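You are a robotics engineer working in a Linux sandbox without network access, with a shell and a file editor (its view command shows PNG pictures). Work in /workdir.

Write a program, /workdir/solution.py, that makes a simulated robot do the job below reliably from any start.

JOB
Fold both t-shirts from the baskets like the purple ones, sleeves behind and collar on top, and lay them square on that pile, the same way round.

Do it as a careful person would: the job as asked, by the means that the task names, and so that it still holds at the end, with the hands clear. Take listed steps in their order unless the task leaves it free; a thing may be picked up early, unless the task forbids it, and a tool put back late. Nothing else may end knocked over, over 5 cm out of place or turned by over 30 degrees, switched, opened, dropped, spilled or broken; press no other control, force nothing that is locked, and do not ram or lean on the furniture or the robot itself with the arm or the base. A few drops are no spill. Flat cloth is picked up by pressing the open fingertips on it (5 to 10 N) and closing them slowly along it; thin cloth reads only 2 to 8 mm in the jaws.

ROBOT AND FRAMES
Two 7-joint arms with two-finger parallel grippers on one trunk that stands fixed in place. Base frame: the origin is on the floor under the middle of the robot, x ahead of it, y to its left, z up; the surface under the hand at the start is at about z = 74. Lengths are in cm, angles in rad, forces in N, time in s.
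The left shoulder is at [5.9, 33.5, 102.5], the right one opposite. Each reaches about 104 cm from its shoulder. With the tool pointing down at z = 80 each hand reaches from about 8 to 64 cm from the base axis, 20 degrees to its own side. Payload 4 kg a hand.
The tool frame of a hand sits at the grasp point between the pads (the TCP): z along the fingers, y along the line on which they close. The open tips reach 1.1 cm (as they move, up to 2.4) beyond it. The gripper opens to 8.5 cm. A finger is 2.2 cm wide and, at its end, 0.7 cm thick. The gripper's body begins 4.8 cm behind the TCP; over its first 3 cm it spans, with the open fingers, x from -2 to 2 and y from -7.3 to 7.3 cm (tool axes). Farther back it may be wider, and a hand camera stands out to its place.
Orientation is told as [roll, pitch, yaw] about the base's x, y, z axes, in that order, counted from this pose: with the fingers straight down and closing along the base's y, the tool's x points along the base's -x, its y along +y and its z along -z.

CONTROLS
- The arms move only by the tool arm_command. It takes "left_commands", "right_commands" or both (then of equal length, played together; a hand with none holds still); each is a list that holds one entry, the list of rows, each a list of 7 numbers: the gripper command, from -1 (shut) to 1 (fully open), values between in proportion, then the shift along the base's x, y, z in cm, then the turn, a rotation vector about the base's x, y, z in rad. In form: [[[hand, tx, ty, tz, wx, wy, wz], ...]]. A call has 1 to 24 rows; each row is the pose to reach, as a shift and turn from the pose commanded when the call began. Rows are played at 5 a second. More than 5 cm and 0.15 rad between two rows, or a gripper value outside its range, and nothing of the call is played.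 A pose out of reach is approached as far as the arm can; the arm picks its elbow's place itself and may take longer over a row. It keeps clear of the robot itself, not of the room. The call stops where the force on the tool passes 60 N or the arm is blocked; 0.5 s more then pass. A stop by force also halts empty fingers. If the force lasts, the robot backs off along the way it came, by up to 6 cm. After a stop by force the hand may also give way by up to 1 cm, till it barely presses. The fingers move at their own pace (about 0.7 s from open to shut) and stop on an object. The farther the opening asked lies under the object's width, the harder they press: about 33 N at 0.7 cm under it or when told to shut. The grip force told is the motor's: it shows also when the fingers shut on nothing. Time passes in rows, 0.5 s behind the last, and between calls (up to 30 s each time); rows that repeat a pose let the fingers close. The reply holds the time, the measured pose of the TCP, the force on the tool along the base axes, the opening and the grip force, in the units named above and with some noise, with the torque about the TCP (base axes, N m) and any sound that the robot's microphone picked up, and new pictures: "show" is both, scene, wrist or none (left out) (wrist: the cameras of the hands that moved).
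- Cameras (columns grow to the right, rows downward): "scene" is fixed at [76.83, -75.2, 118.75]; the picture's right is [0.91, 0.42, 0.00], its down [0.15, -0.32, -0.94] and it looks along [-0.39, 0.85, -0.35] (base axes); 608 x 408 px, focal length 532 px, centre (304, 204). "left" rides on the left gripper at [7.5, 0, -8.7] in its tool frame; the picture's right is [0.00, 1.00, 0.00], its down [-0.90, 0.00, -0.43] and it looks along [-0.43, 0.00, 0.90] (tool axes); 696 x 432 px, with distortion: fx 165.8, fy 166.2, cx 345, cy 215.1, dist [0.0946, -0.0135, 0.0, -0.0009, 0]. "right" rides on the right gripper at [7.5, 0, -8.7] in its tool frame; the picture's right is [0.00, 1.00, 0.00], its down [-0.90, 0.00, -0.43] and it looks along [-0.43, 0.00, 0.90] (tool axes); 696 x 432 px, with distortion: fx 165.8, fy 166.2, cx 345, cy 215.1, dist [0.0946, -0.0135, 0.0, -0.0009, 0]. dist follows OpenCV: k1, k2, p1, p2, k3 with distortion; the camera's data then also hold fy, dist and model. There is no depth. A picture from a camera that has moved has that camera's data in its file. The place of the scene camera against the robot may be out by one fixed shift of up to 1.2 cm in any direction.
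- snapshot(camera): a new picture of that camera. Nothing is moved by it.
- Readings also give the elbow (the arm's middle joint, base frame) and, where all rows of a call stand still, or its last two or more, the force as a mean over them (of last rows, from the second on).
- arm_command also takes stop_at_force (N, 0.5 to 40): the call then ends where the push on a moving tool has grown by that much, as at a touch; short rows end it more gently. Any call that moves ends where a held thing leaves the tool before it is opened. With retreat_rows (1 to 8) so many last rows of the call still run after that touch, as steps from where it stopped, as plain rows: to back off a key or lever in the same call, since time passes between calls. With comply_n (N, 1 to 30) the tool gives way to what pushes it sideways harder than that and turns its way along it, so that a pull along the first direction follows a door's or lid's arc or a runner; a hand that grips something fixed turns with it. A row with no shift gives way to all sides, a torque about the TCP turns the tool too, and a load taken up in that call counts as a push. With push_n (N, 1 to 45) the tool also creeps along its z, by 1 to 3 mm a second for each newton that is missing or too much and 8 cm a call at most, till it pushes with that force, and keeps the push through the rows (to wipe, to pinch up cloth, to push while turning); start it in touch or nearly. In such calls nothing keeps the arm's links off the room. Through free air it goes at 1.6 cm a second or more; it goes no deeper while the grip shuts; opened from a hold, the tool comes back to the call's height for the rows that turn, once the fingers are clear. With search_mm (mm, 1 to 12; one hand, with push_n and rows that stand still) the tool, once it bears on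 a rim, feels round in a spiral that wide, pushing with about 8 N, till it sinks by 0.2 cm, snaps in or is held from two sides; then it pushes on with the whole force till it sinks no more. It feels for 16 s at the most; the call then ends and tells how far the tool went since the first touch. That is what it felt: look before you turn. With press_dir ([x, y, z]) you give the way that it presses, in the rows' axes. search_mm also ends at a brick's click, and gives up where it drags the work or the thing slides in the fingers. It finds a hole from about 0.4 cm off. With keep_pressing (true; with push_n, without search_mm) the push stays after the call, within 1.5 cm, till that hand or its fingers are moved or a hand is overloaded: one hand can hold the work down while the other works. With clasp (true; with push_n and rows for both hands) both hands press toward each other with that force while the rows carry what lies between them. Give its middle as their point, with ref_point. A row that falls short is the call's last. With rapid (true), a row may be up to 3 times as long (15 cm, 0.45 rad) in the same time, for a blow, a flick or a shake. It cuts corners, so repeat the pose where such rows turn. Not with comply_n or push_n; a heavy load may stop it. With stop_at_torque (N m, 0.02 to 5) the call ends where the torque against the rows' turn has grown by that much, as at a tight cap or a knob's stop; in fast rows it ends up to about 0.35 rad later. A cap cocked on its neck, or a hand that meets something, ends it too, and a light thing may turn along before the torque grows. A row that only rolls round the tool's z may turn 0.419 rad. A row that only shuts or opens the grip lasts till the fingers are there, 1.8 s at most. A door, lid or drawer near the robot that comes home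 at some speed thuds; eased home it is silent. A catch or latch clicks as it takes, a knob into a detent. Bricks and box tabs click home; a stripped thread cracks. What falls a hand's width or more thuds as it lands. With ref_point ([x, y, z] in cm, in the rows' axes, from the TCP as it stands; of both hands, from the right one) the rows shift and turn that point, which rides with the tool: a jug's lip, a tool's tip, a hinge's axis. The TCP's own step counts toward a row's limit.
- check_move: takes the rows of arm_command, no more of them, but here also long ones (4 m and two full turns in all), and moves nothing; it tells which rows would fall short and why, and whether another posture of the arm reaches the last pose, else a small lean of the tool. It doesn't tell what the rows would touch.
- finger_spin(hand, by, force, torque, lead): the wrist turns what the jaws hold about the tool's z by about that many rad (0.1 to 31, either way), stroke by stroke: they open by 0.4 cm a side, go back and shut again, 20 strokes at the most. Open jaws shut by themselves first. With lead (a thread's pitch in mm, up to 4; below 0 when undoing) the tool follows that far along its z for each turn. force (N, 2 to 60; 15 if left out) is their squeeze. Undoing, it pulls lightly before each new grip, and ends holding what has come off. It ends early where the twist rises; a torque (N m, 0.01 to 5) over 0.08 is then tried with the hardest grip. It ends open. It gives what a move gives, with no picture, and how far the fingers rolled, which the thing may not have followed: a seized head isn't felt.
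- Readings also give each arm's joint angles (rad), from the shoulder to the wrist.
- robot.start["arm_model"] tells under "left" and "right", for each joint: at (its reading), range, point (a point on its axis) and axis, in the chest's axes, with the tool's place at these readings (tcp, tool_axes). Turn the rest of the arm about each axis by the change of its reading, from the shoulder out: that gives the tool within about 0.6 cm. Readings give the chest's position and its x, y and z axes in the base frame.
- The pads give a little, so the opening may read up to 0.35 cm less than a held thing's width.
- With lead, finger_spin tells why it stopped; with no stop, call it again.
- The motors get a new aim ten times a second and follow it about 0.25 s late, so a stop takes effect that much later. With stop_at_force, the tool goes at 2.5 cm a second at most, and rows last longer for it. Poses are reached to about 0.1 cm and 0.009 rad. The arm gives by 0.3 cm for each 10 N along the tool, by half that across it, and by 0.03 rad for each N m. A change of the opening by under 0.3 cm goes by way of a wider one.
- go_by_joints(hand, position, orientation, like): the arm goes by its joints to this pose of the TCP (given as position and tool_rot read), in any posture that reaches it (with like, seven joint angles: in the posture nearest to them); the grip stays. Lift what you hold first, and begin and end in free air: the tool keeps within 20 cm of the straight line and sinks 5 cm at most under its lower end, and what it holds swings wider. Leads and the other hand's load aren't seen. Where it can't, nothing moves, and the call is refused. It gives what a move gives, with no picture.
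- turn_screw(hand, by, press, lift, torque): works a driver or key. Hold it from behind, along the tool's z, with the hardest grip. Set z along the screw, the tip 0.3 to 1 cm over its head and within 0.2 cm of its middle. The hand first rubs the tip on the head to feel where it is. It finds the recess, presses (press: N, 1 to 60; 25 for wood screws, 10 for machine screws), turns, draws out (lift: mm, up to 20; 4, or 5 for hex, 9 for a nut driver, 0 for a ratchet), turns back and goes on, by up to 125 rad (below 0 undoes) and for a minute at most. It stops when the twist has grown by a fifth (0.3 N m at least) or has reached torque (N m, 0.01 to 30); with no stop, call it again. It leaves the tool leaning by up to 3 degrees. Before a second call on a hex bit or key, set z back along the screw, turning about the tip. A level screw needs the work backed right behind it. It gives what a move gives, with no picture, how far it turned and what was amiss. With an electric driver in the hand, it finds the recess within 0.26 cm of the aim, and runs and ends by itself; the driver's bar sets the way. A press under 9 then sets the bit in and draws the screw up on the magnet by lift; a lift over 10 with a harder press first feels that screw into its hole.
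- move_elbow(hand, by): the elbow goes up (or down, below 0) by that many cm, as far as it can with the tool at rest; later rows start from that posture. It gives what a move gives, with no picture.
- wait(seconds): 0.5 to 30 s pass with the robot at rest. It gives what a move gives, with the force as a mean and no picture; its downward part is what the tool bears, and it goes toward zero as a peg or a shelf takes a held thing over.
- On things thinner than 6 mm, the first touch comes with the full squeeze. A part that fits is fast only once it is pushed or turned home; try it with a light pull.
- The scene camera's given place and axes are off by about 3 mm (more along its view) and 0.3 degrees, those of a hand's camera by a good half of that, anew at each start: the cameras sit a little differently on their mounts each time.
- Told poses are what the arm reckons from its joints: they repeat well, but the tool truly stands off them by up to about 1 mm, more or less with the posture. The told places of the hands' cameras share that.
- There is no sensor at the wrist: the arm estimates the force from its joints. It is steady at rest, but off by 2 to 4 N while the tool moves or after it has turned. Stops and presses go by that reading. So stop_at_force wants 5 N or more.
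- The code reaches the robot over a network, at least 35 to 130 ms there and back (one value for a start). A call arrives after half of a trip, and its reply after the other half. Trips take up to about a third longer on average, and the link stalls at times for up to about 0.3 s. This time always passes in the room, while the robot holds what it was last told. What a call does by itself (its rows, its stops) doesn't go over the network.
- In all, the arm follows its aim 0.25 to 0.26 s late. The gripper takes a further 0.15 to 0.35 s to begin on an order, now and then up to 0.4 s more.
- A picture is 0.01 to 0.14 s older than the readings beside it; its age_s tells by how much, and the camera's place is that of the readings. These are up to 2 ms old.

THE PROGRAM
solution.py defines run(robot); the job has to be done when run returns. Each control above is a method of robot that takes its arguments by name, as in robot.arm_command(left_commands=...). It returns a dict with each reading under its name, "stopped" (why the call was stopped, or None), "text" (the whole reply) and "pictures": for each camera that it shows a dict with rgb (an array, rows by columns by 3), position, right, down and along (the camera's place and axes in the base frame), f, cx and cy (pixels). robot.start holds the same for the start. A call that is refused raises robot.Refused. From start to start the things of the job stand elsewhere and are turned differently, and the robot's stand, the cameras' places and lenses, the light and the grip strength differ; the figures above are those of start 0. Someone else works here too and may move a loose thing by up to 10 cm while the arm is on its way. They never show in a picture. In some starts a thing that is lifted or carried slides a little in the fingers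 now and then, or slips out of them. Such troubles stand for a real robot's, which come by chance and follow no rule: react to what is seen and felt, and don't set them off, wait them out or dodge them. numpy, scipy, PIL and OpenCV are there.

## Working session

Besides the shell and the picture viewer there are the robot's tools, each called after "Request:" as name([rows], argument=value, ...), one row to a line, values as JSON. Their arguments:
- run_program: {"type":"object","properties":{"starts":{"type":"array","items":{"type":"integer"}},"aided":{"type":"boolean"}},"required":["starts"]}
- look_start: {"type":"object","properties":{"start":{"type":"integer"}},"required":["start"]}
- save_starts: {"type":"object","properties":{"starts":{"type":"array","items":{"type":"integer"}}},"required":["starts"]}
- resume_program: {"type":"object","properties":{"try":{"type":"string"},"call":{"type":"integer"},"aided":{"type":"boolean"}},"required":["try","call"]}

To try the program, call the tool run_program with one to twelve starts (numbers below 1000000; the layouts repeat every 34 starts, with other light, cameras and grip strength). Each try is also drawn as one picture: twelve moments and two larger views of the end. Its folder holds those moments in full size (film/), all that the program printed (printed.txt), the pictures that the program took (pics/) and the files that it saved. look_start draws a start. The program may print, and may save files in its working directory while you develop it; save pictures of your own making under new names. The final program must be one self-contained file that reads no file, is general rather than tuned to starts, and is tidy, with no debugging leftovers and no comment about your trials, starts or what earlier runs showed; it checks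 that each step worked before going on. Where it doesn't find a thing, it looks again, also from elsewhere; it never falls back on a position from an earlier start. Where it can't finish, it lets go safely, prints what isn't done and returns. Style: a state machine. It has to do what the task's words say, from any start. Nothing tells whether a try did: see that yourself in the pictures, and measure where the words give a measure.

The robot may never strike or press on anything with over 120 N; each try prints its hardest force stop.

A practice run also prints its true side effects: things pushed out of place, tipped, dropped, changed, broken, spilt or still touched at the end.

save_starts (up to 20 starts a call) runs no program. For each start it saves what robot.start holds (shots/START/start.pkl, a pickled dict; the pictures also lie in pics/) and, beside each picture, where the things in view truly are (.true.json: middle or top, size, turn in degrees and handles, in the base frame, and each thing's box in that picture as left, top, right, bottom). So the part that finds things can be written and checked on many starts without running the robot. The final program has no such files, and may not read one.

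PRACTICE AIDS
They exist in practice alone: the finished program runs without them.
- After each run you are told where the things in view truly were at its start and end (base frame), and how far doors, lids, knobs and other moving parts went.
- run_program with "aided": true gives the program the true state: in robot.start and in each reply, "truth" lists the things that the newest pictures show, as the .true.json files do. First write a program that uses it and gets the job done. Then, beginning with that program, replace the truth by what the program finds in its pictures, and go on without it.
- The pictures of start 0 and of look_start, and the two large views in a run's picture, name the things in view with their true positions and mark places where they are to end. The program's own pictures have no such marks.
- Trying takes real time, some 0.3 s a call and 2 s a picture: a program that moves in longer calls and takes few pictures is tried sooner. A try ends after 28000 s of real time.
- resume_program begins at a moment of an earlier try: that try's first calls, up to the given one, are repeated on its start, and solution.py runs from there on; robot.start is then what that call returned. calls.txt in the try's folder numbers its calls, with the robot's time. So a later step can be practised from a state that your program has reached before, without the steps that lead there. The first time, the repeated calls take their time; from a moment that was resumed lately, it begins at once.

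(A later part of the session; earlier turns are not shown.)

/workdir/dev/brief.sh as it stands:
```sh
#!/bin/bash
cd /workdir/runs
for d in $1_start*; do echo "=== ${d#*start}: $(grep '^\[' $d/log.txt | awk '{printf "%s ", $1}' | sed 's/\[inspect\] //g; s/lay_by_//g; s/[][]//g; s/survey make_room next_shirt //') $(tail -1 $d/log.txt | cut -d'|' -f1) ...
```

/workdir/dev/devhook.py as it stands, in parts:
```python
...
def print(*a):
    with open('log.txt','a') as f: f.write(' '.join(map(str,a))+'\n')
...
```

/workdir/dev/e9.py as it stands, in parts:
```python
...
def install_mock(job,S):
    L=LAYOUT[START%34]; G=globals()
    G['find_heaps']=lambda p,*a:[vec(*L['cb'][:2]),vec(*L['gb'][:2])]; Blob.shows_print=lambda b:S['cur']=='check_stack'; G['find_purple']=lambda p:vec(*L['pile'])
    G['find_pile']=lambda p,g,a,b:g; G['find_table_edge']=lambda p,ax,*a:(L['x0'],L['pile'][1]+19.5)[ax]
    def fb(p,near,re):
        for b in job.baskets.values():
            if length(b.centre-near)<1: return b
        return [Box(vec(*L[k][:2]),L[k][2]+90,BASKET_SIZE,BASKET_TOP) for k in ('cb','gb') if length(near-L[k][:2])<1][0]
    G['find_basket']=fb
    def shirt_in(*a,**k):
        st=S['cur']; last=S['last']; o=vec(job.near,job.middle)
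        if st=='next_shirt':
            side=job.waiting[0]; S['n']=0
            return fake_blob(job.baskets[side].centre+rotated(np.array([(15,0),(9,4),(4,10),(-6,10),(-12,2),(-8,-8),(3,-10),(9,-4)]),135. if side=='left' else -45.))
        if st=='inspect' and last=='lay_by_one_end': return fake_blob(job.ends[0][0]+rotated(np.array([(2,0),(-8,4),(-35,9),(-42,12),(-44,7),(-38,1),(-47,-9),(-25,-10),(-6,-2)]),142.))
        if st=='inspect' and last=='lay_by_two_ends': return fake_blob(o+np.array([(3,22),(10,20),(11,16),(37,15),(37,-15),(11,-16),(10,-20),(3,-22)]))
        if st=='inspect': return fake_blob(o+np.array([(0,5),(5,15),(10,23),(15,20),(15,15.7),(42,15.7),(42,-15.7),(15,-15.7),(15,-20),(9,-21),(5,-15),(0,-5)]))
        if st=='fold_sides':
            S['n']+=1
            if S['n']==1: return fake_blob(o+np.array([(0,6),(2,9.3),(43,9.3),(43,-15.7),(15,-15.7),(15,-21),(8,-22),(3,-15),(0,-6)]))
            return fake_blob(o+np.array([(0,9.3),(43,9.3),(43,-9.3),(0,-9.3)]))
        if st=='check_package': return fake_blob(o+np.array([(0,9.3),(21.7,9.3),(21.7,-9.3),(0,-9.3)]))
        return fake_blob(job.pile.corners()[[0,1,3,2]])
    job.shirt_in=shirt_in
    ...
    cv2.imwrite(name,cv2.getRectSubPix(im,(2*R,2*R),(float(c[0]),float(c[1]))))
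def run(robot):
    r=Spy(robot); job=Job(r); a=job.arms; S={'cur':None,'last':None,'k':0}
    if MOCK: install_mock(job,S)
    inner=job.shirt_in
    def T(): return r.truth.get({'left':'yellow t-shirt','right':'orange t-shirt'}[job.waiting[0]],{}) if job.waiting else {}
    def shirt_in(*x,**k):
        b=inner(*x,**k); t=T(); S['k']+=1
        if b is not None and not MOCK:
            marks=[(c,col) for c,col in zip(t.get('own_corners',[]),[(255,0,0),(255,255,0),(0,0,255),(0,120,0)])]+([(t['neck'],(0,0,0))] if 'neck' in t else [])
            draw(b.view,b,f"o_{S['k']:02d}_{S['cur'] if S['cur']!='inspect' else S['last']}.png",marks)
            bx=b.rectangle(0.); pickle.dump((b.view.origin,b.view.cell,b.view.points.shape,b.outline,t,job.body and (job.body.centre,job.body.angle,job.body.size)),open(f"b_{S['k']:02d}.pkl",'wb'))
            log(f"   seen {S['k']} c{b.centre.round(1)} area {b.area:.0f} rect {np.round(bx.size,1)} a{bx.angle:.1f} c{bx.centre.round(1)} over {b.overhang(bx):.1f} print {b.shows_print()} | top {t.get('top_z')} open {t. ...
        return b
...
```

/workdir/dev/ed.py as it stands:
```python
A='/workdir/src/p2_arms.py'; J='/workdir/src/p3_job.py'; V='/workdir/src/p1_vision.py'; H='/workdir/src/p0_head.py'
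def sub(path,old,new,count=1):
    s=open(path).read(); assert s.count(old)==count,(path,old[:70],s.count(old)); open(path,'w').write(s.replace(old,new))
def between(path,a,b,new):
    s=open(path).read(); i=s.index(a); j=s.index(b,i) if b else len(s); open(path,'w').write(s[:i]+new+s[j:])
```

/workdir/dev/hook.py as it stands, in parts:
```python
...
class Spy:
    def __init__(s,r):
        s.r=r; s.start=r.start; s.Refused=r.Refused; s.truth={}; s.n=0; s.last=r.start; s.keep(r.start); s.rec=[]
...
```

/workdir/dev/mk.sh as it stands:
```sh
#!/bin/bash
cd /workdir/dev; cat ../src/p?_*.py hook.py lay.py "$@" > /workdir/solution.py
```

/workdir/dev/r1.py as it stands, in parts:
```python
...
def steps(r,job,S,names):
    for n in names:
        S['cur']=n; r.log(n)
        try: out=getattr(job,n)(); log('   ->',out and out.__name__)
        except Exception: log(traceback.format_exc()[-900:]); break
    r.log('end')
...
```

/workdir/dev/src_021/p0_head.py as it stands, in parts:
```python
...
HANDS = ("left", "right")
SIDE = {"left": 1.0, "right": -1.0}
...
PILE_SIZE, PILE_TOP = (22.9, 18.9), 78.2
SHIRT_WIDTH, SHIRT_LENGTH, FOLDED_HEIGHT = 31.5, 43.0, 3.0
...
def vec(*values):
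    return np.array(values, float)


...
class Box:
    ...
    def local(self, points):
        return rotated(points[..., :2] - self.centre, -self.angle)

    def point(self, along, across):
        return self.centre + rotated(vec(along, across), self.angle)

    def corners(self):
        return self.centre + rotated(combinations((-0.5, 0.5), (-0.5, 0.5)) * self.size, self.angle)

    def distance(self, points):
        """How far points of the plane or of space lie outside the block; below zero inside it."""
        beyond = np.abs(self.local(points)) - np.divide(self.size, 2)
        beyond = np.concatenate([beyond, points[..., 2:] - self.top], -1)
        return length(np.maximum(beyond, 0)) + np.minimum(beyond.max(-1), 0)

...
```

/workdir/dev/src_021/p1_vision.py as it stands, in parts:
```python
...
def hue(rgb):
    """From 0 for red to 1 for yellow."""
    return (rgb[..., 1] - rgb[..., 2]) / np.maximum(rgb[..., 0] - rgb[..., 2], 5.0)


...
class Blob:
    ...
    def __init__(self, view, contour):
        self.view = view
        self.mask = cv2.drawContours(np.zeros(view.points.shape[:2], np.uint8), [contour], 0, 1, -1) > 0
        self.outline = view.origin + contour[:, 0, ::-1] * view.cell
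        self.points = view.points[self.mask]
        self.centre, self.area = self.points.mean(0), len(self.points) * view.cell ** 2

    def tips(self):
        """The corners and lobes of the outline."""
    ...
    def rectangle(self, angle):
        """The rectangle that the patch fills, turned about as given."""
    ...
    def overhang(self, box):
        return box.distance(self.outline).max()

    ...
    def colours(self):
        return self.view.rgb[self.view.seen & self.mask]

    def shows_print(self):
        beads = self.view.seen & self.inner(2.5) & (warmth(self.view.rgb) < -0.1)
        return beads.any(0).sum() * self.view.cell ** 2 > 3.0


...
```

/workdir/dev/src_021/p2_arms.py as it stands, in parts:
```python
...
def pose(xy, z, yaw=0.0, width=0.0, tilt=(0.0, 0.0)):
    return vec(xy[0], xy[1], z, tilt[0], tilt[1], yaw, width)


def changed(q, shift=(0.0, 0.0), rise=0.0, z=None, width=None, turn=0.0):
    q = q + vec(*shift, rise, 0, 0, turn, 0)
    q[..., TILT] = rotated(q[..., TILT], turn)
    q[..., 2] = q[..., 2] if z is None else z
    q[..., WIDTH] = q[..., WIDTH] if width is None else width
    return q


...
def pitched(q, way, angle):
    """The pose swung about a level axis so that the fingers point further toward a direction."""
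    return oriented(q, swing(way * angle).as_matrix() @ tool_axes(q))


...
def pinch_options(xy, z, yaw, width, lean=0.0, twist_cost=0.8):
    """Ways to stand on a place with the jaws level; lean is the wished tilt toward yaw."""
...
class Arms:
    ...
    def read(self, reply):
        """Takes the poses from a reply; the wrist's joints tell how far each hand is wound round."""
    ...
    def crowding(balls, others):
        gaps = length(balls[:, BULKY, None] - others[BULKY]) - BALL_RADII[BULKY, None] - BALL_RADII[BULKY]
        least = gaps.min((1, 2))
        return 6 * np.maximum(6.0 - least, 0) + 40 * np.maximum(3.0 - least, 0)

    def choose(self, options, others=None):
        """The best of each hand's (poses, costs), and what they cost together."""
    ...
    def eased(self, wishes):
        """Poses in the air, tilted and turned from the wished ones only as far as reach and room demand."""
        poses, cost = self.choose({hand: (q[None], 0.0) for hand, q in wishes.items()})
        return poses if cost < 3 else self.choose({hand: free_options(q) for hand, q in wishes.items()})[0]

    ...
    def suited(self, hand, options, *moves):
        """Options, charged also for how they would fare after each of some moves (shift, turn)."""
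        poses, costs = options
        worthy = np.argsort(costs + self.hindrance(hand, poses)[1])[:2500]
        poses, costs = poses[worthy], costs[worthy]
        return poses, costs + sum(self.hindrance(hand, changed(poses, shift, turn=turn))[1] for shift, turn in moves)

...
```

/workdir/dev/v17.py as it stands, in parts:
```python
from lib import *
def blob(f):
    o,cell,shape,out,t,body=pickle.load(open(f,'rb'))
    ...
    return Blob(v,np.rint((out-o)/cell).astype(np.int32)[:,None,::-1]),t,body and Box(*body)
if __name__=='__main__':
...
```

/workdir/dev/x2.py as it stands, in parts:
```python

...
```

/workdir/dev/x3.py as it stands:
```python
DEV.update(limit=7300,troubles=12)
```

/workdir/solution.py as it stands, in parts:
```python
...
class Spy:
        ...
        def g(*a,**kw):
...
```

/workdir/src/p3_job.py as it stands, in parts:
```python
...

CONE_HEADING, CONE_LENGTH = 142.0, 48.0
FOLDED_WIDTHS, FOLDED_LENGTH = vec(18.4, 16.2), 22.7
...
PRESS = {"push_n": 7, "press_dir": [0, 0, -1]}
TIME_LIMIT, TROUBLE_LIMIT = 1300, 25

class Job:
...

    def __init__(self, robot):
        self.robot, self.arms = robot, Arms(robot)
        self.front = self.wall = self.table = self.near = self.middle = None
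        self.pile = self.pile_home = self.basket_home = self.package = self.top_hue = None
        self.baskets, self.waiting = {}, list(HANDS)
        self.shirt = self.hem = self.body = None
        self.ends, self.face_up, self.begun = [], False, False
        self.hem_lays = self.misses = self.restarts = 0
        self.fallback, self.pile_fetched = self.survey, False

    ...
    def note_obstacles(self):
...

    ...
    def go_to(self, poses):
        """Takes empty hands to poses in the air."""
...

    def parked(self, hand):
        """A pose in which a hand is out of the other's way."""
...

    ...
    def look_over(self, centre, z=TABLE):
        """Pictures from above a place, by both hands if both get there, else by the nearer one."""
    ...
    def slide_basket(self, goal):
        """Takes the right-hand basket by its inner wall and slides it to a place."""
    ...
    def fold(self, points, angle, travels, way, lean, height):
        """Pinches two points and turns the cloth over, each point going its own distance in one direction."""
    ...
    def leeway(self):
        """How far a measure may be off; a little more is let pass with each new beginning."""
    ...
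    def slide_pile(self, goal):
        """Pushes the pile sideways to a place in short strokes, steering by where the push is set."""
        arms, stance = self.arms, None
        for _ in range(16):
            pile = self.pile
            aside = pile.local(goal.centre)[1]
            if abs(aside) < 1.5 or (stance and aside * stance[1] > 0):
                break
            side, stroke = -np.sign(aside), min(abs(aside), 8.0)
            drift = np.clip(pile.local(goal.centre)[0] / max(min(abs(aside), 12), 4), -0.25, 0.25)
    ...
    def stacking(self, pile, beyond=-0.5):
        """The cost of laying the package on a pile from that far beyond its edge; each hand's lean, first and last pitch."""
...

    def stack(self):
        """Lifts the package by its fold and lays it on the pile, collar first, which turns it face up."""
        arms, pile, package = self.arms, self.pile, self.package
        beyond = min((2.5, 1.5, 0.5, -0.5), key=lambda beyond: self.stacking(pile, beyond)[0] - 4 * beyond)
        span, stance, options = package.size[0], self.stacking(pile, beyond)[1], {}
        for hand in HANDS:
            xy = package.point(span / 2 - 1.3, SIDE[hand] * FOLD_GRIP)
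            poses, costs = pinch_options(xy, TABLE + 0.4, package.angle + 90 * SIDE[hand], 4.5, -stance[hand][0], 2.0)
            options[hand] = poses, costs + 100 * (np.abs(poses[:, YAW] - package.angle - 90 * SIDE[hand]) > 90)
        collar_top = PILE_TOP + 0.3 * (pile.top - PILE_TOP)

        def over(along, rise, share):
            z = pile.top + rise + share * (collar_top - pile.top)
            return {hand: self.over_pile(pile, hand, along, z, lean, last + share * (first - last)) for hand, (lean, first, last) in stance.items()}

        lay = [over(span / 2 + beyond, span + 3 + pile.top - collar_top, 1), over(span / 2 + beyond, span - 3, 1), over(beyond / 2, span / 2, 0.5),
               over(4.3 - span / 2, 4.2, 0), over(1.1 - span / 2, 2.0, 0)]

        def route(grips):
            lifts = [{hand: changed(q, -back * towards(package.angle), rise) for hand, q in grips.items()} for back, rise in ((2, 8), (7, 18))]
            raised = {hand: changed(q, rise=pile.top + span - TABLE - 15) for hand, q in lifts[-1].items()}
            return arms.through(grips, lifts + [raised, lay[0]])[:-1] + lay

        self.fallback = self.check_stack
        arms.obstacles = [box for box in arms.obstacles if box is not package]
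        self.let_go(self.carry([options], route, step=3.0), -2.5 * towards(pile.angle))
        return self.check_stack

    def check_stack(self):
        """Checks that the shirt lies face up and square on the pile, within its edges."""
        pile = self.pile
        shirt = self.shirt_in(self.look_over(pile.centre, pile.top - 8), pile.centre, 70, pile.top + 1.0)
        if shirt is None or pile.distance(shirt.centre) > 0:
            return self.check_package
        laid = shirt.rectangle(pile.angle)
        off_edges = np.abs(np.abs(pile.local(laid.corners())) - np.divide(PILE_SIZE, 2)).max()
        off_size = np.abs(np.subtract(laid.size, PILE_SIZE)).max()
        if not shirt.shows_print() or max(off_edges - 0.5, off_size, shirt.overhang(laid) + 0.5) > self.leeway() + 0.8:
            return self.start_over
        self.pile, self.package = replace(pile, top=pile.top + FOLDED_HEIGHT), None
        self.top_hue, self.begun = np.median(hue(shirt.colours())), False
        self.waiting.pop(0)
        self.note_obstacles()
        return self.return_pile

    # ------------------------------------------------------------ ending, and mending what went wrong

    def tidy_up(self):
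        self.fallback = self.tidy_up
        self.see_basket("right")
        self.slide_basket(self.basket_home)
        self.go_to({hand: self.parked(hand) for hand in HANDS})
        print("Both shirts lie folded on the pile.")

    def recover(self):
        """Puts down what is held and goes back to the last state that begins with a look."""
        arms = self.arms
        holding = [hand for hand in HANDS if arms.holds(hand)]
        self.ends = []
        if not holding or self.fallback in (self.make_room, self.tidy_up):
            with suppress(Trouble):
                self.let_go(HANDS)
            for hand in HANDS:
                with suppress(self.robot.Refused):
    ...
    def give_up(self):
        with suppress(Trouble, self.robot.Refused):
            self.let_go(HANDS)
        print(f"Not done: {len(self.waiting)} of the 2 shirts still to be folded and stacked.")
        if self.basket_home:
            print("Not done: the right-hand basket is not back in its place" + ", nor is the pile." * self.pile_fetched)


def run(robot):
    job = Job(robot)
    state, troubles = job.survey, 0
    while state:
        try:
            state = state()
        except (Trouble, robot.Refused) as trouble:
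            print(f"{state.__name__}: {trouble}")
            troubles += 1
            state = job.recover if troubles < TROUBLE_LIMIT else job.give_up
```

```bash
cd /workdir/dev; cat v27.py; for s in 545 549 555; do echo $s; grep -E "^\[|TROUBLE" ../runs/021_start$s/log.txt | awk '{printf "%s%s ", $1, $3}' ; echo; ls ../runs/021_start$s | grep ^o_ | tr '\n' ' '; echo; done; bash brief.sh 021 2>/dev/null | cut -c1-260 | head -40
```

```text
import cv2,glob,sys,numpy as np
# usage: v27.py prefix size start:from-to ...
pre,S=sys.argv[1],int(sys.argv[2]); ims=[]
for a in sys.argv[3:]:
    s,r=a.split(':'); lo,hi=map(int,r.split('-'))
    for f in sorted(glob.glob(f'/workdir/runs/{pre}_start{s}/o_*.png')):
        k=int(f.split('/o_')[1][:2])
        if lo<=k<=hi:
            im=cv2.imread(f); p=(240-im.shape[0])//2; im=cv2.resize(cv2.copyMakeBorder(im,p,p,p,p,0),(S,S),interpolation=cv2.INTER_AREA); cv2.putText(im,s+f.split('/o')[1][:-4].replace('lay_by_',''),(2,12),0,0.4,(0,0,255),1); ims.append(im)
n=1800//S
while len(ims)%n: ims.append(ims[0]*0)
cv2.imwrite('/workdir/view/a.jpg',np.vstack([np.hstack(ims[i:i+n]) for i in range(0,len(ims),n)]),[cv2.IMWRITE_JPEG_QUALITY,90])
545
[survey]t=0.0 [make_room]t=6.3 [next_shirt]t=23.8 [lay_by_one_end]t=25.6 [inspect]t=53.6 [lay_by_two_ends]t=58.6 [inspect]t=81.7 [lay_by_hem]t=84.6 [inspect]t=111.3 [fold_sides]t=115.3 [fold_across]t=176.3 [check_package]t=202.4 [fetch_pile]t=209.8 [stack]t=242.4 [check_stack]t=268.1 [return_pile]t=283.7 [next_shirt]t=326.7 [lay_by_one_end]t=333.8 [inspect]t=361.2 [lay_by_two_ends]t=365.0 [inspect]t=390.9 [lay_by_two_ends]t=394.1 [inspect]t=419.3 [lay_by_hem]t=421.7 [inspect]t=445.4 [lay_by_two_ends]t=449.8 [inspect]t=475.7 [lay_by_two_ends]t=478.9 [inspect]t=504.7 [lay_by_two_ends]t=508.9 [inspect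]t=534.2 [lay_by_two_ends]t=538.2 [inspect]t=559.6 [lay_by_two_ends]t=563.4 [inspect]t=589.7 [lay_by_hem]t=593.5 [inspect]t=620.3 [lay_by_hem]t=624.3 [inspect]t=649.0 [lay_by_hem]t=653.1 [inspect]t=677.8 [fold_sides]t=681.0 [fold_across]t=739.0 [end]t=739.0 
o_01_next_shirt.png o_02_lay_by_one_end.png o_03_lay_by_two_ends.png o_04_lay_by_hem.png o_05_fold_sides.png o_06_fold_sides.png o_07_check_package.png o_08_check_stack.png o_09_next_shirt.png o_10_lay_by_one_end.png o_11_lay_by_two_ends.png o_12_lay_by_two_ends.png o_13_lay_by_hem.png o_14_lay_by_two_ends.png o_15_lay_by_two_ends.png o_16_lay_by_two_ends.png o_17_lay_by_two_ends.png o_18_lay_by_two_ends.png o_19_lay_by_hem.png o_20_lay_by_hem.png o_21_lay_by_hem.png o_22_fold_sides.png o_23_fold_sides.png 
549
[survey]t=0.0 [make_room]t=6.4 [next_shirt]t=23.7 [lay_by_one_end]t=25.1 [inspect]t=51.4 [lay_by_two_ends]t=59.1 [inspect]t=85.5 [lay_by_two_ends]t=88.7 [inspect]t=113.2 [lay_by_two_ends]t=116.3 [inspect]t=141.5 [lay_by_hem]t=145.3 [inspect]t=170.9 [fold_sides]t=174.5 [fold_across]t=222.8 [check_package]t=247.6 [fetch_pile]t=251.4 [stack]t=255.3 [check_stack]t=282.4 [return_pile]t=296.1 [next_shirt]t=320.6 [lay_by_one_end]t=324.0 [inspect]t=350.5 [lay_by_two_ends]t=354.3 [inspect]t=381.1 [lay_by_two_ends]t=383.8 [inspect]t=408.2 [lay_by_two_ends]t=412.9 [lay_by_one_end]t=412.9 [inspect]t=444.9 [lay_by_two_ends]t=448.6 [inspect]t=474.9 [lay_by_two_ends]t=477.7 [inspect]t=502.5 [lay_by_two_ends]t=506.2 [inspect]t=530.1 [lay_by_two_ends]t=533.9 [inspect]t=559.8 [lay_by_two_ends]t=562.9 [inspect]t=586.5 [lay_by_hem]t=589.8 [inspect]t=613.8 [lay_by_two_ends]t=617.3 [inspect]t=644.3 [lay_by_hem]t=647.9 [inspect]t=673.9 [lay_by_hem]t=677.3 [inspect]t=705.6 [end]t=705.6 
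o_01_next_shirt.png o_02_lay_by_one_end.png o_03_lay_by_two_ends.png o_04_lay_by_two_ends.png o_05_lay_by_two_ends.png o_06_lay_by_hem.png o_07_fold_sides.png o_08_fold_sides.png o_09_check_package.png o_10_check_stack.png o_11_next_shirt.png o_12_lay_by_one_end.png o_13_lay_by_two_ends.png o_14_lay_by_two_ends.png o_15_lay_by_one_end.png o_16_lay_by_two_ends.png o_17_lay_by_two_ends.png o_18_lay_by_two_ends.png o_19_lay_by_two_ends.png o_20_lay_by_two_ends.png o_21_lay_by_hem.png o_22_lay_by_two_ends.png o_23_lay_by_hem.png 
555
[survey]t=0.0 [make_room]t=6.3 [next_shirt]t=24.3 [lay_by_one_end]t=26.4 [inspect]t=53.9 [lay_by_two_ends]t=57.9 [inspect]t=83.3 [lay_by_hem]t=88.4 [inspect]t=113.8 [fold_sides]t=116.8 [fold_across]t=174.7 [check_package]t=196.5 [fetch_pile]t=199.8 [stack]t=203.7 [check_stack]t=230.2 [return_pile]t=245.1 [next_shirt]t=262.9 [lay_by_one_end]t=271.2 [inspect]t=296.8 [lay_by_two_ends]t=302.2 [inspect]t=322.3 [lay_by_hem]t=325.0 [inspect]t=350.2 [lay_by_two_ends]t=355.1 [inspect]t=378.4 [lay_by_two_ends]t=381.5 [inspect]t=405.2 [lay_by_two_ends]t=410.4 [inspect]t=433.8 [lay_by_two_ends]t=437.7 [inspect]t=462.2 [lay_by_hem]t=466.1 [inspect]t=492.1 [fold_sides]t=495.8 [fold_across]t=548.2 [check_package]t=567.0 [fetch_pile]t=571.0 [stack]t=577.9 [check_stack]t=603.4 [return_pile]t=621.6 [next_shirt]t=646.3 [tidy_up]t=646.3 [end]t=670.2 
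o_01_next_shirt.png o_02_lay_by_one_end.png o_03_lay_by_two_ends.png o_04_lay_by_hem.png o_05_fold_sides.png o_06_fold_sides.png o_07_check_package.png o_08_check_stack.png o_09_next_shirt.png o_10_lay_by_one_end.png o_11_lay_by_two_ends.png o_12_lay_by_hem.png o_13_lay_by_two_ends.png o_14_lay_by_two_ends.png o_15_lay_by_two_ends.png o_16_lay_by_two_ends.png o_17_lay_by_hem.png o_18_fold_sides.png o_19_fold_sides.png o_20_check_package.png o_21_check_stack.png 
=== 545: one_end two_ends hem fold_sides fold_across check_package fetch_pile stack check_stack return_pile next_shirt one_end two_ends two_ends hem two_ends two_ends two_ends two_ends two_ends hem hem hem fold_sides fold_across end  [end] #303 t=739.0 real=75
LIMIT
=== 547: one_end two_ends hem fold_sides fold_across check_package fetch_pile stack check_stack return_pile next_shirt one_end two_ends two_ends two_ends hem fold_sides fold_across check_package fetch_pile stack check_stack return_pile next_shirt tidy_up end  
=== 549: one_end two_ends two_ends two_ends hem fold_sides fold_across check_package fetch_pile stack check_stack return_pile next_shirt one_end two_ends two_ends two_ends one_end two_ends two_ends two_ends two_ends two_ends hem two_ends hem hem end  [end] #28
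LIMIT
=== 550: one_end two_ends hem fold_sides fold_across recover two_ends two_ends hem fold_sides fold_across check_package fetch_pile stack check_stack return_pile next_shirt one_end two_ends hem fold_sides fold_across check_package fetch_pile stack end  [end] #3
TROUBLE fold_across ('the cloth slipped out') [[58, 30, 77, 33, -26, 135, 0], [56, 20, 77, 42, 46, 47, 0]]
LIMIT
=== 552: one_end two_ends hem fold_sides fold_across check_package fetch_pile stack check_stack return_pile next_shirt one_end two_ends hem fold_sides fold_across check_package fetch_pile stack check_stack return_pile next_shirt end  [end] #365 t=819.2 real=75
LIMIT
=== 553: one_end two_ends hem fold_sides fold_across check_package fetch_pile recover check_package fetch_pile stack check_stack return_pile next_shirt one_end two_ends hem fold_sides fold_across check_package fetch_pile stack check_stack return_pile next_shir
TROUBLE fetch_pile ('the left elbow would meet the wall') [[84, 36, 75, 15, -9, -73, 0], [58, -4, 104, 27, 31, 49, 8]]
=== 555: one_end two_ends hem fold_sides fold_across check_package fetch_pile stack check_stack return_pile next_shirt one_end two_ends hem two_ends two_ends two_ends two_ends hem fold_sides fold_across check_package fetch_pile stack check_stack return_pile ne
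=== 559: one_end two_ends two_ends hem fold_sides fold_across check_package fetch_pile stack check_stack return_pile next_shirt one_end two_ends two_ends hem two_ends hem fold_sides fold_across check_package fetch_pile stack check_stack return_pile next_shirt 
=== 561: one_end two_ends hem fold_sides fold_across check_package fetch_pile stack check_stack return_pile next_shirt one_end two_ends hem fold_sides fold_across check_package fetch_pile stack check_stack return_pile next_shirt end  [end] #336 t=761.8 real=75
LIMIT
=== 565: one_end two_ends hem fold_sides fold_across check_package fetch_pile stack check_stack return_pile next_shirt one_end two_ends two_ends hem fold_sides fold_across check_package fetch_pile stack check_stack return_pile next_shirt tidy_up end  [end] #33
=== 570: one_end two_ends hem fold_sides fold_across check_package fetch_pile stack check_stack return_pile next_shirt one_end two_ends hem fold_sides fold_across check_package fetch_pile stack check_stack return_pile next_shirt tidy_up end  [end] #331 t=745.6
=== 574: one_end two_ends hem fold_sides fold_across check_package fetch_pile stack check_stack return_pile next_shirt one_end two_ends hem fold_sides fold_across check_package fetch_pile stack check_stack return_pile next_shirt tidy_up end  [end] #325 t=721.4
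```

```bash
cd /workdir/dev; python3 v27.py 021 200 545:10-21 549:12-23 555:10-17
```

```text
(no output)
```

View /workdir/view/a.jpg

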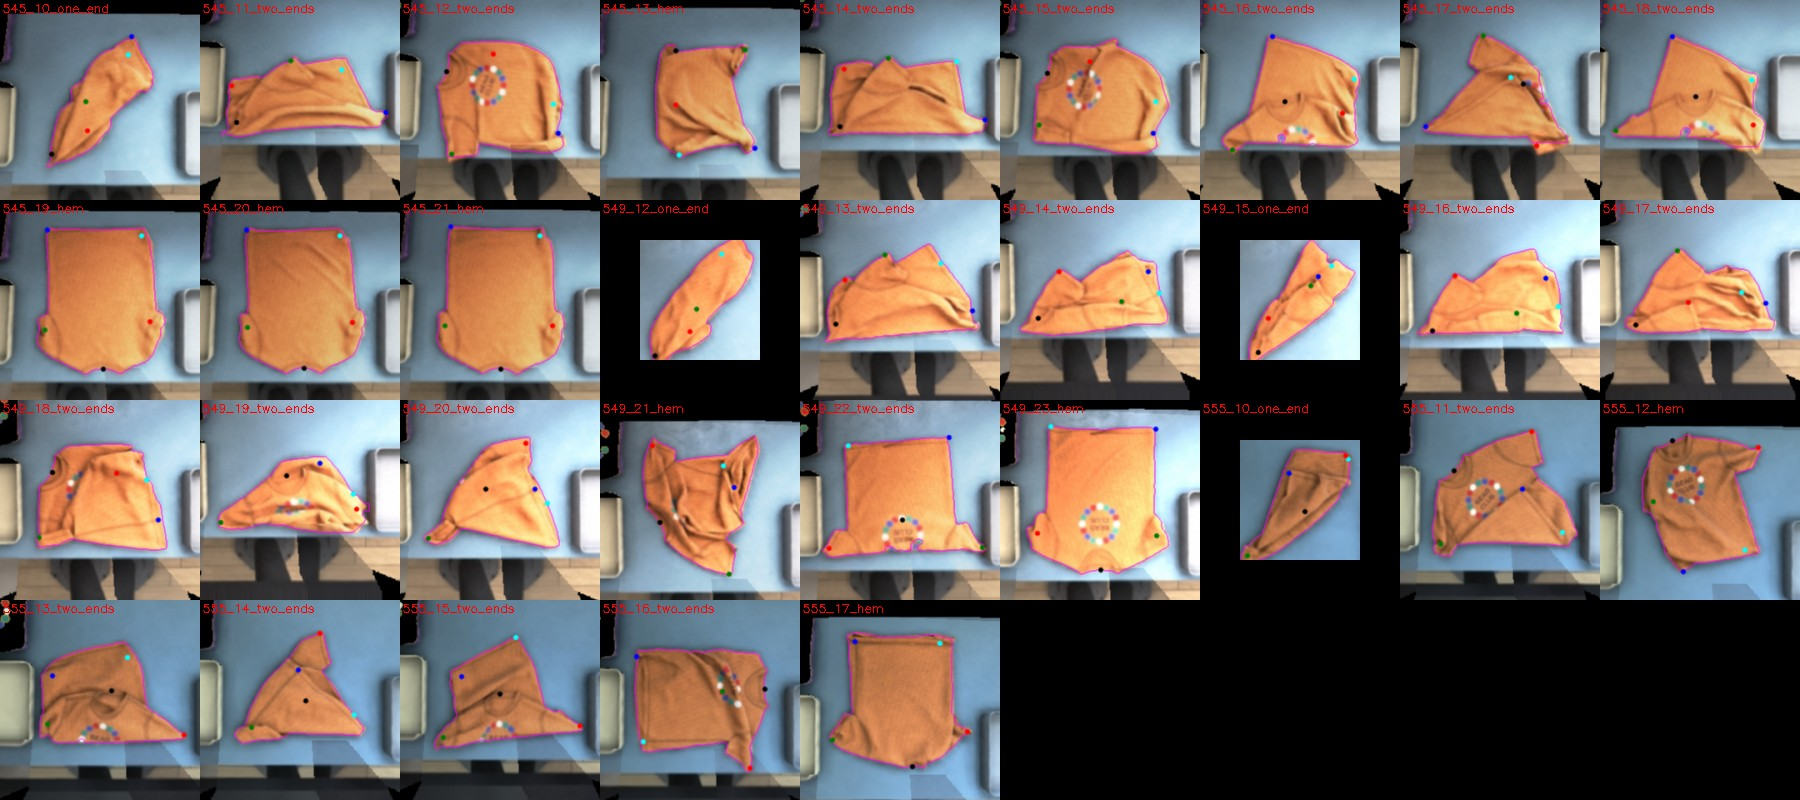

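```bash
cd /workdir/dev; python3 - <<'E'
from ed import *
sub(J,"TIME_LIMIT, TROUBLE_LIMIT = 1300, 25","CREEP = 0.014\nTIME_LIMIT, TROUBLE_LIMIT = 1600, 25")
sub(J,'''        """Pushes the pile sideways to a place in short strokes, steering by where the push is set."""''',
'''        """Pushes the pile sideways to a place in short, brisk strokes, steering by where the push is set."""''')
sub(J,'''    def stack(self):
        """Lifts the package by its fold and lays it on the pile, collar first, which turns it face up."""
        arms, pile, package = self.arms, self.pile, self.package
''','''    def aim(self):
        """Where the package is to be laid: a little to the right, as loose shirts creep ahead whenever the pile is slid back."""
        creep = CREEP * len(self.waiting) * max(self.pile_home.centre[1] - self.pile.centre[1], 0)
        return replace(self.pile, centre=self.pile.point(0.6, -0.3 - creep), angle=self.pile.angle + 2.0 * (len(self.waiting) == 1))

    def stack(self):
        """Lifts the package by its fold and lays it on the pile, collar first, which turns it face up."""
        arms, pile, package = self.arms, self.aim(), self.package
''')
between(J,"    def check_stack(self):","    # ------------------------------------------------------------ ending",'''    def see_shirt_on(self, place):
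        shirt = self.shirt_in(self.look_over(place.centre, place.top - 8), place.centre, 70, place.top + 1.0)
        return shirt if shirt and place.distance(shirt.centre) < 0 else None

    def check_stack(self):
        """Checks that the shirt lies face up and square on the pile, within its edges."""
        shirt = self.see_shirt_on(self.aim())
        if shirt is None:
            return self.check_package
        if not shirt.shows_print() or misfit_on(shirt, self.aim()) > self.leeway() + 0.8:
            return self.start_over
        self.pile, self.package = replace(self.pile, top=self.pile.top + FOLDED_HEIGHT), None
        self.top_hue, self.begun = np.median(hue(shirt.colours())), False
        self.waiting.pop(0)
        self.note_obstacles()
        return self.return_pile

''')
sub(J,'''        self.slide_basket(self.basket_home)
        self.go_to({hand: self.parked(hand) for hand in HANDS})
        print("Both shirts lie folded on the pile.")
''','''        self.slide_basket(self.basket_home)
        self.basket_home = None
        return self.finish

    def finish(self):
        """Checks that the shirts have stayed square on the pile, and takes the hands clear."""
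        self.fallback, self.top_hue = self.finish, None
        place = replace(self.pile, top=self.pile.top - FOLDED_HEIGHT)
        shirts = self.see_shirt_on(place)
        self.go_to({hand: self.parked(hand) for hand in HANDS})
        square = shirts and misfit_on(shirts, place) < 3.3
        print("Both shirts lie folded on the pile." if square else "Not done: the shirts have not stayed square on the pile.")
''')
between(J,"        print(f\"Not done: {len(self.waiting)}","\n\ndef run(robot)",'''        steps = {f"folding and stacking {len(self.waiting)} of the 2 shirts": self.waiting, "sliding the pile back": self.pile_fetched,
                 "sliding the right-hand basket back": self.basket_home, "the last look at the pile": True}
        print("Not done:", ", ".join(step for step, undone in steps.items() if undone))
''')
s=open(V).read()
s+='''

def misfit_on(shirt, pile):
    """How far a folded shirt is off a pile's edges, off its size, or out of its own rectangle."""
    laid = shirt.rectangle(pile.angle)
    off_edges = np.abs(np.abs(pile.local(laid.corners())) - np.divide(PILE_SIZE, 2)).max()
    return max(off_edges - 0.5, np.abs(np.subtract(laid.size, PILE_SIZE)).max(), shirt.overhang(laid) + 0.5)
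'''
open(V,'w').write(s)
E
cat mockall.sh; cat > unused.py <<'E'
import re,ast,glob
s=''.join(open(f).read() for f in sorted(glob.glob('/workdir/src/p?_*.py')))
t=ast.parse(s); names=set()
for n in ast.walk(t):
    if isinstance(n,(ast.FunctionDef,ast.ClassDef)): names.add(n.name)
    if isinstance(n,ast.Name) and isinstance(n.ctx,ast.Store): names.add(n.id)
    if isinstance(n,ast.Attribute) and isinstance(n.ctx,ast.Store): names.add(n.attr)
print([n for n in names if len(re.findall(r'\b'+n+r'\b',s))<2], max(map(len,s.split('\n'))))
E
python3 unused.py; sed -i "s/S\['cur'\]=='check_stack'/S['cur'] in('check_stack','finish')/" e9.py; bash mk.sh e9.py x2.py x3.py; time bash mockall.sh 8 18 9 4 2>&1 | tail -30 | cut -c1-300
```

```text
#!/bin/bash
cd /workdir/dev; export OMP_NUM_THREADS=1 OPENBLAS_NUM_THREADS=1
echo "$@" | tr ' ' '\n' | xargs -P2 -I{} sh -c 'python3 mock.py {} 2>&1 | grep -v "^Both" | cut -c1-420; grep -h "TROUBLE\|Error" /tmp/mock_start{}/log.txt | cut -c1-200 | head -3'
['area', 'run'] 148
8 t 418 calls 187 j2 {} gbj 13 [] wall {}
18 t 434 calls 198 j2 {} gbj 17 [] wall {}
9 t 348 calls 155 j2 {} gbj 6 [] wall {}
4 t 348 calls 153 j2 {16: -0.03, 34: -0.01, 101: -0.03} gbj 9 [] wall {}
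real	1m33.234s
user	2m49.137s
sys	0m7.278s
```

```bash
cd /workdir/dev; tail -4 /tmp/mock_start8/log.txt | cut -c1-150; python3 - <<'E'
from ed import *
sub(V,"        self.centre, self.area = self.points.mean(0), len(self.points) * view.cell ** 2\n","        self.centre = self.points.mean(0)\n")
open('hook.py','a').write("Blob.area=property(lambda b:len(b.points)*b.view.cell**2)\n")
between(J,"CONE_HEADING, CONE_LENGTH =","    def __init__(self, robot):",'''CONE_HEADING, CONE_LENGTH = 142.0, 48.0                     # how a shirt that hangs from one point is drawn out
FOLDED_WIDTHS, FOLDED_LENGTH = vec(18.4, 16.2), 22.7        # widths at the shoulders and at the hem
PINCH_WIDTH, PINCH_INSET, TIP_INSET, FOLD_GRIP = 3.0, 1.2, 1.7, 5.0
SIDE_ALLOWANCE, CROSS_ALLOWANCE, SHORTEST_FLAP = vec(2.1, 0.5), 2.2, 9.5
CREEP = 0.014                                               # of loose shirts on the pile, for each cm that it is slid back
PRESS = {"push_n": 7, "press_dir": [0, 0, -1]}
TIME_LIMIT, TROUBLE_LIMIT = 1600, 25


class Job:
    """The states of the job. Each does one step, checks it and returns the next state.

    survey, make_room; then for each shirt: next_shirt, inspect in turn with lay_by_one_end, lay_by_two_ends or
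    lay_by_hem until it lies flat, fold_sides, fold_across, check_package, fetch_pile, stack, check_stack,
    return_pile; at last tidy_up and finish. A poor fold leads to start_over, a Trouble to recover or give_up.
    """

''')
sub(J,"    def see_shirt_on(self, place):\n","    def see_shirt_on(self, place):\n        \"\"\"The shirt that lies on top of a pile at this place, if one does.\"\"\"\n")
sub(J,"except (Trouble, robot.Refused) as trouble:","except (Trouble, robot.Refused, ValueError, IndexError) as trouble:")
E
cat ../src/p?_*.py | awk 'length>132 {print length": "$0}'; grep -n "area" ../dev/lib.py ../dev/v17.py | head
```

```text
[next_shirt] #290 t=400.1 real=50 | [62.3, 69.2, 106.1] F[0, 0, 0] w8.5 | [54.6, 28.4, 105.7] F[0, 0, 0] w8.5
[tidy_up] #290 t=400.1 real=50 | [62.3, 69.2, 106.1] F[0, 0, 0] w8.5 | [54.6, 28.4, 105.7] F[0, 0, 0] w8.5
[finish] #299 t=412.0 real=51 | [44.0, 68.1, 108.4] F[0, 0, 0] w8.5 | [62.6, -5.2, 105.2] F[0, 0, 0] w8.5
[end] #303 t=418.5 real=51 | [44.0, 68.1, 108.4] F[0, 0, 0] w8.5 | [44.0, -45.0, 108.4] F[0, 0, 0] w8.5
139:             legs = max(np.ceil(max(length((q - here[hand])[PLACE]) / 14, length((q - here[hand])[3:6]) / 40)) for hand, q in there.items())
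140:             path += [self.eased({hand: here[hand] + (q - here[hand]) * k / legs for hand, q in there.items()}) for k in range(1, int(legs))]
142:         return self.arms.choose({hand: view_options(places[hand], z) if hand in places else (self.parked(hand)[None], 0.0) for hand in HANDS})
138:             self.go_to(self.arms.eased({hand: pose(np.maximum(xy, (47, -np.inf)), 110, 0, OPEN, (15, 0)) for hand, xy in places.items()}))
133:         tip = tips[(length(tips - shirt.centre) - 8 * (tips[:, 0] < self.front + 2) - 0.5 * np.maximum(tips[:, 0] - 85, 0)).argmax()]
134:             wishes.append({hand: changed(q, centre + SIDE[hand] * half - q[:2], z=z, turn=share * turn) for hand, q in grips.items()})
139:             return {hand: pitched(changed(q, way * travel_of(q), height), -way, max(lean + q[TILT] @ way, 0)) for hand, q in grips.items()}
136:             options = {hand: arms.suited(hand, pinch_options(points[index], TABLE, angle, PINCH_WIDTH), (way * (travels[index] - 3), 0))
133:         self.fold([strip.point(along, across) for across in sides], strip.angle + 90, [travel] * 2, -towards(strip.angle), 35.0, 3.0)
142:             places = [replace(self.pile_home, centre=vec(self.pile_home.centre[0], self.pile.centre[1] - shift)) for shift in range(0, 70, 3)]
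148:             goal = next((place for place in places if self.stacking(place)[0] < 14), None) or min(places, key=lambda place: self.stacking(place)[0])
136:         q = pose(pile.point(along, SIDE[hand] * FOLD_GRIP), z, pile.angle + 90 * SIDE[hand], 0, -SIDE[hand] * lean * rotated(way, 90.0))
138:                 poses = np.array([self.over_pile(pile, hand, along, pile.top + rise, *angles) for angles in combinations(leans, pitches)])
140:             total += costs["left"][:, None] + costs["right"] + 0.3 * np.array([arms.crowding(balls["right"], one) for one in balls["left"]])
148:             return {hand: self.over_pile(pile, hand, along, z, lean, last + share * (first - last)) for hand, (lean, first, last) in stance.items()}
147:         lay = [over(span / 2 + beyond, span + 3 + pile.top - collar_top, 1), over(span / 2 + beyond, span - 3, 1), over(beyond / 2, span / 2, 0.5),
143:             lifts = [{hand: changed(q, -back * towards(package.angle), rise) for hand, q in grips.items()} for back, rise in ((2, 8), (7, 18))]
135:         steps = {f"folding and stacking {len(self.waiting)} of the 2 shirts": self.waiting, "sliding the pile back": self.pile_fetched,
```

```bash
cd /workdir/dev; cat ../src/p?_*.py > /tmp/before.py; python3 - <<'E'
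from ed import *
import ast
def brk(path,line_start,at,opener):
    """break the line before `at`, aligned behind the (last) `opener` text"""
    s=open(path).read().split('\n'); k=[i for i,l in enumerate(s) if l.strip().startswith(line_start)]; assert len(k)==1,(line_start,k)
    l=s[k[0]]; i=l.index(at); col=l.index(opener)+len(opener)
    s[k[0]]=l[:i].rstrip()+'\n'+' '*col+l[i:]; open(path,'w').write('\n'.join(s))
brk(A,"legs = max(np.ceil","for hand, q in there","legs = max(")
brk(A,"path += [self.eased","for k in range","path += [")
brk(J,"return self.arms.choose({hand: view_options","for hand in HANDS","choose({")
brk(J,"self.go_to(self.arms.eased({hand: pose(np.maximum","for hand, xy","eased({")
brk(J,"tip = tips[(length","- 0.5 * np.maximum","tips[(")
brk(J,"wishes.append({hand: changed","for hand, q in grips","append({")
brk(J,"return {hand: pitched(changed","for hand, q in grips","return {")
brk(J,"options = {hand: arms.suited(hand, pinch_options(points[index]","(way * (travels","arms.suited(")
brk(J,"self.fold([strip.point","[travel] * 2","self.fold(")
brk(J,"places = [replace(self.pile_home","for shift in","places = [")
brk(J,"q = pose(pile.point(along","-SIDE[hand] * lean","q = pose(")
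brk(J,"poses = np.array([self.over_pile","for angles in","np.array([")
brk(J,"return {hand: self.over_pile","for hand, (lean","return {")
brk(J,"lifts = [{hand: changed(q, -back","for back, rise","lifts = [")
sub(J,'''            goal = next((place for place in places if self.stacking(place)[0] < 14), None) or min(places, key=lambda place: self.stacking(place)[0])
''','''            goal = (next((place for place in places if self.stacking(place)[0] < 14), None)
                    or min(places, key=lambda place: self.stacking(place)[0]))
''')
sub(J,'''            total += costs["left"][:, None] + costs["right"] + 0.3 * np.array([arms.crowding(balls["right"], one) for one in balls["left"]])
''','''            total += (costs["left"][:, None] + costs["right"]
                      + 0.3 * np.array([arms.crowding(balls["right"], one) for one in balls["left"]]))
''')
sub(J,'''over(span / 2 + beyond, span - 3, 1), over(beyond / 2, span / 2, 0.5),
               over(4.3''','''over(span / 2 + beyond, span - 3, 1),
               over(beyond / 2, span / 2, 0.5), over(4.3''')
sub(J,'''self.waiting, "sliding the pile back": self.pile_fetched,
                 "sliding the right-hand basket back": self.basket_home, "the last look at the pile": True}''','''self.waiting,
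                 "sliding the pile back": self.pile_fetched,
                 "sliding the right-hand basket back": self.basket_home,
                 "the last look at the pile": True}''')
import glob
new=''.join(open(f).read() for f in sorted(glob.glob('/workdir/src/p?_*.py')))
print(ast.dump(ast.parse(new))==ast.dump(ast.parse(open('/tmp/before.py').read())), max(map(len,new.split('\n'))), new.count('\n'))
E
python3 unused.py; bash mk.sh e9.py x2.py x3.py; time bash mockall.sh 10 13 14 18 19 20 22 24 28 29 32 33 2>&1 | tail -30 | cut -c1-300
```

```text
True 132 1437
['run'] 132
10 t 395 calls 180 j2 {} gbj 13 [] wall {}
13 t 402 calls 180 j2 {} gbj 12 [] wall {}
14 t 372 calls 166 j2 {} gbj 8 [] wall {}
18 t 434 calls 198 j2 {} gbj 17 [] wall {}
19 t 406 calls 182 j2 {} gbj 14 [] wall {}
20 t 373 calls 168 j2 {} gbj 10 [] wall {}
22 t 345 calls 151 j2 {16: -0.03} gbj 7 ['call 110: arms close 1'] wall {}
24 t 371 calls 166 j2 {} gbj 9 [] wall {}
28 t 342 calls 150 j2 {} gbj 6 [] wall {}
29 t 352 calls 154 j2 {17: 0} gbj 10 [] wall {}
32 t 405 calls 183 j2 {} gbj 13 [] wall {}
33 t 340 calls 151 j2 {18: -0.04, 101: -0.02} gbj 5 ['call 72: move_elbow'] wall {}
real	4m33.915s
user	8m17.649s
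sys	0m23.574s
```

```bash
cd /workdir/dev; grep -n "close" mock.py | cut -c1-260; grep "^\[" /tmp/mock_start22/log.txt | awk '{printf "%s%s ", $1, $2}'; echo; cat ../src/p?_*.py > ../solution.py; cp ../solution.py final_A.py; python3 -c "
import runpy; g=runpy.run_path('/workdir/solution.py'); print(g['run'])"; grep -n "open(\|pickle\|truth\|imwrite" ../solution.py; sed -n '/^def run/,$p' ../solution.py; sed -n '/def aim/,/^def run/p' ../solution.py
```

```text
58:        if d<1: s.warn.add(f"call {s.n}: arms close {d:.0f}")
[survey]#0 [make_room]#4 [next_shirt]#13 [lay_by_one_end]#15 [inspect]#25 [lay_by_two_ends]#28 [inspect]#36 [lay_by_hem]#39 [inspect]#47 [fold_sides]#50 [fold_across]#71 [check_package]#78 [fetch_pile]#81 [stack]#84 [check_stack]#92 [return_pile]#97 [next_shirt]#109 [lay_by_one_end]#111 [inspect]#121 [lay_by_two_ends]#124 [inspect]#132 [lay_by_hem]#135 [inspect]#143 [fold_sides]#146 [fold_across]#167 [check_package]#174 [fetch_pile]#178 [stack]#181 [check_stack]#189 [return_pile]#194 [next_shirt]#206 [tidy_up]#206 [finish]#215 [end]#219 
<function run at 0x7f1d12b42340>
def run(robot):
    job = Job(robot)
    state, troubles = job.survey, 0
    while state:
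        try:
            state = state()
        except (Trouble, robot.Refused, ValueError, IndexError) as trouble:
            print(f"{state.__name__}: {trouble}")
            troubles += 1
            state = job.recover if troubles < TROUBLE_LIMIT else job.give_up
    def aim(self):
        """Where the package is to be laid: a little to the right, as loose shirts creep ahead whenever the pile is slid back."""
        creep = CREEP * len(self.waiting) * max(self.pile_home.centre[1] - self.pile.centre[1], 0)
        return replace(self.pile, centre=self.pile.point(0.6, -0.3 - creep), angle=self.pile.angle + 2.0 * (len(self.waiting) == 1))

    def stack(self):
        """Lifts the package by its fold and lays it on the pile, collar first, which turns it face up."""
        arms, pile, package = self.arms, self.aim(), self.package
        beyond = min((2.5, 1.5, 0.5, -0.5), key=lambda beyond: self.stacking(pile, beyond)[0] - 4 * beyond)
        span, stance, options = package.size[0], self.stacking(pile, beyond)[1], {}
        for hand in HANDS:
            xy = package.point(span / 2 - 1.3, SIDE[hand] * FOLD_GRIP)
            poses, costs = pinch_options(xy, TABLE + 0.4, package.angle + 90 * SIDE[hand], 4.5, -stance[hand][0], 2.0)
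            options[hand] = poses, costs + 100 * (np.abs(poses[:, YAW] - package.angle - 90 * SIDE[hand]) > 90)
        collar_top = PILE_TOP + 0.3 * (pile.top - PILE_TOP)

        def over(along, rise, share):
            z = pile.top + rise + share * (collar_top - pile.top)
            return {hand: self.over_pile(pile, hand, along, z, lean, last + share * (first - last))
                    for hand, (lean, first, last) in stance.items()}

        lay = [over(span / 2 + beyond, span + 3 + pile.top - collar_top, 1), over(span / 2 + beyond, span - 3, 1),
               over(beyond / 2, span / 2, 0.5), over(4.3 - span / 2, 4.2, 0), over(1.1 - span / 2, 2.0, 0)]

        def route(grips):
            lifts = [{hand: changed(q, -back * towards(package.angle), rise) for hand, q in grips.items()}
                     for back, rise in ((2, 8), (7, 18))]
            raised = {hand: changed(q, rise=pile.top + span - TABLE - 15) for hand, q in lifts[-1].items()}
            return arms.through(grips, lifts + [raised, lay[0]])[:-1] + lay

        self.fallback = self.check_stack
        arms.obstacles = [box for box in arms.obstacles if box is not package]
        self.let_go(self.carry([options], route, step=3.0), -2.5 * towards(pile.angle))
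        return self.check_stack

    def see_shirt_on(self, place):
        """The shirt that lies on top of a pile at this place, if one does."""
        shirt = self.shirt_in(self.look_over(place.centre, place.top - 8), place.centre, 70, place.top + 1.0)
        return shirt if shirt and place.distance(shirt.centre) < 0 else None

    def check_stack(self):
        """Checks that the shirt lies face up and square on the pile, within its edges."""
        shirt = self.see_shirt_on(self.aim())
        if shirt is None:
            return self.check_package
        if not shirt.shows_print() or misfit_on(shirt, self.aim()) > self.leeway() + 0.8:
            return self.start_over
        self.pile, self.package = replace(self.pile, top=self.pile.top + FOLDED_HEIGHT), None
        self.top_hue, self.begun = np.median(hue(shirt.colours())), False
        self.waiting.pop(0)
        self.note_obstacles()
        return self.return_pile

    # ------------------------------------------------------------ ending, and mending what went wrong

    def tidy_up(self):
        self.fallback = self.tidy_up
        self.see_basket("right")
        self.slide_basket(self.basket_home)
        self.basket_home = None
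        return self.finish

    def finish(self):
        """Checks that the shirts have stayed square on the pile, and takes the hands clear."""
        self.fallback, self.top_hue = self.finish, None
        place = replace(self.pile, top=self.pile.top - FOLDED_HEIGHT)
        shirts = self.see_shirt_on(place)
        self.go_to({hand: self.parked(hand) for hand in HANDS})
        square = shirts and misfit_on(shirts, place) < 3.3
        print("Both shirts lie folded on the pile." if square else "Not done: the shirts have not stayed square on the pile.")

    def recover(self):
        """Puts down what is held and goes back to the last state that begins with a look."""
        arms = self.arms
        holding = [hand for hand in HANDS if arms.holds(hand)]
        self.ends = []
        if not holding or self.fallback in (self.make_room, self.tidy_up):
            with suppress(Trouble):
                self.let_go(HANDS)
            for hand in HANDS:
                with suppress(self.robot.Refused):
                    arms.straighten(hand)
            return self.fallback
        hand, self.package = holding[0], None
        self.let_go([OTHER[hand]])
        self.go_to({OTHER[hand]: self.parked(OTHER[hand])})
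        self.fallback = self.start_over
        arms.move(self.hanging_route(hand, arms.at[hand], 0.0))
        return self.drop_ends([hand], [2])

    def give_up(self):
        with suppress(Trouble, self.robot.Refused):
            self.let_go(HANDS)
        steps = {f"folding and stacking {len(self.waiting)} of the 2 shirts": self.waiting,
                 "sliding the pile back": self.pile_fetched,
                 "sliding the right-hand basket back": self.basket_home,
                 "the last look at the pile": True}
        print("Not done:", ", ".join(step for step, undone in steps.items() if undone))


def run(robot):
```

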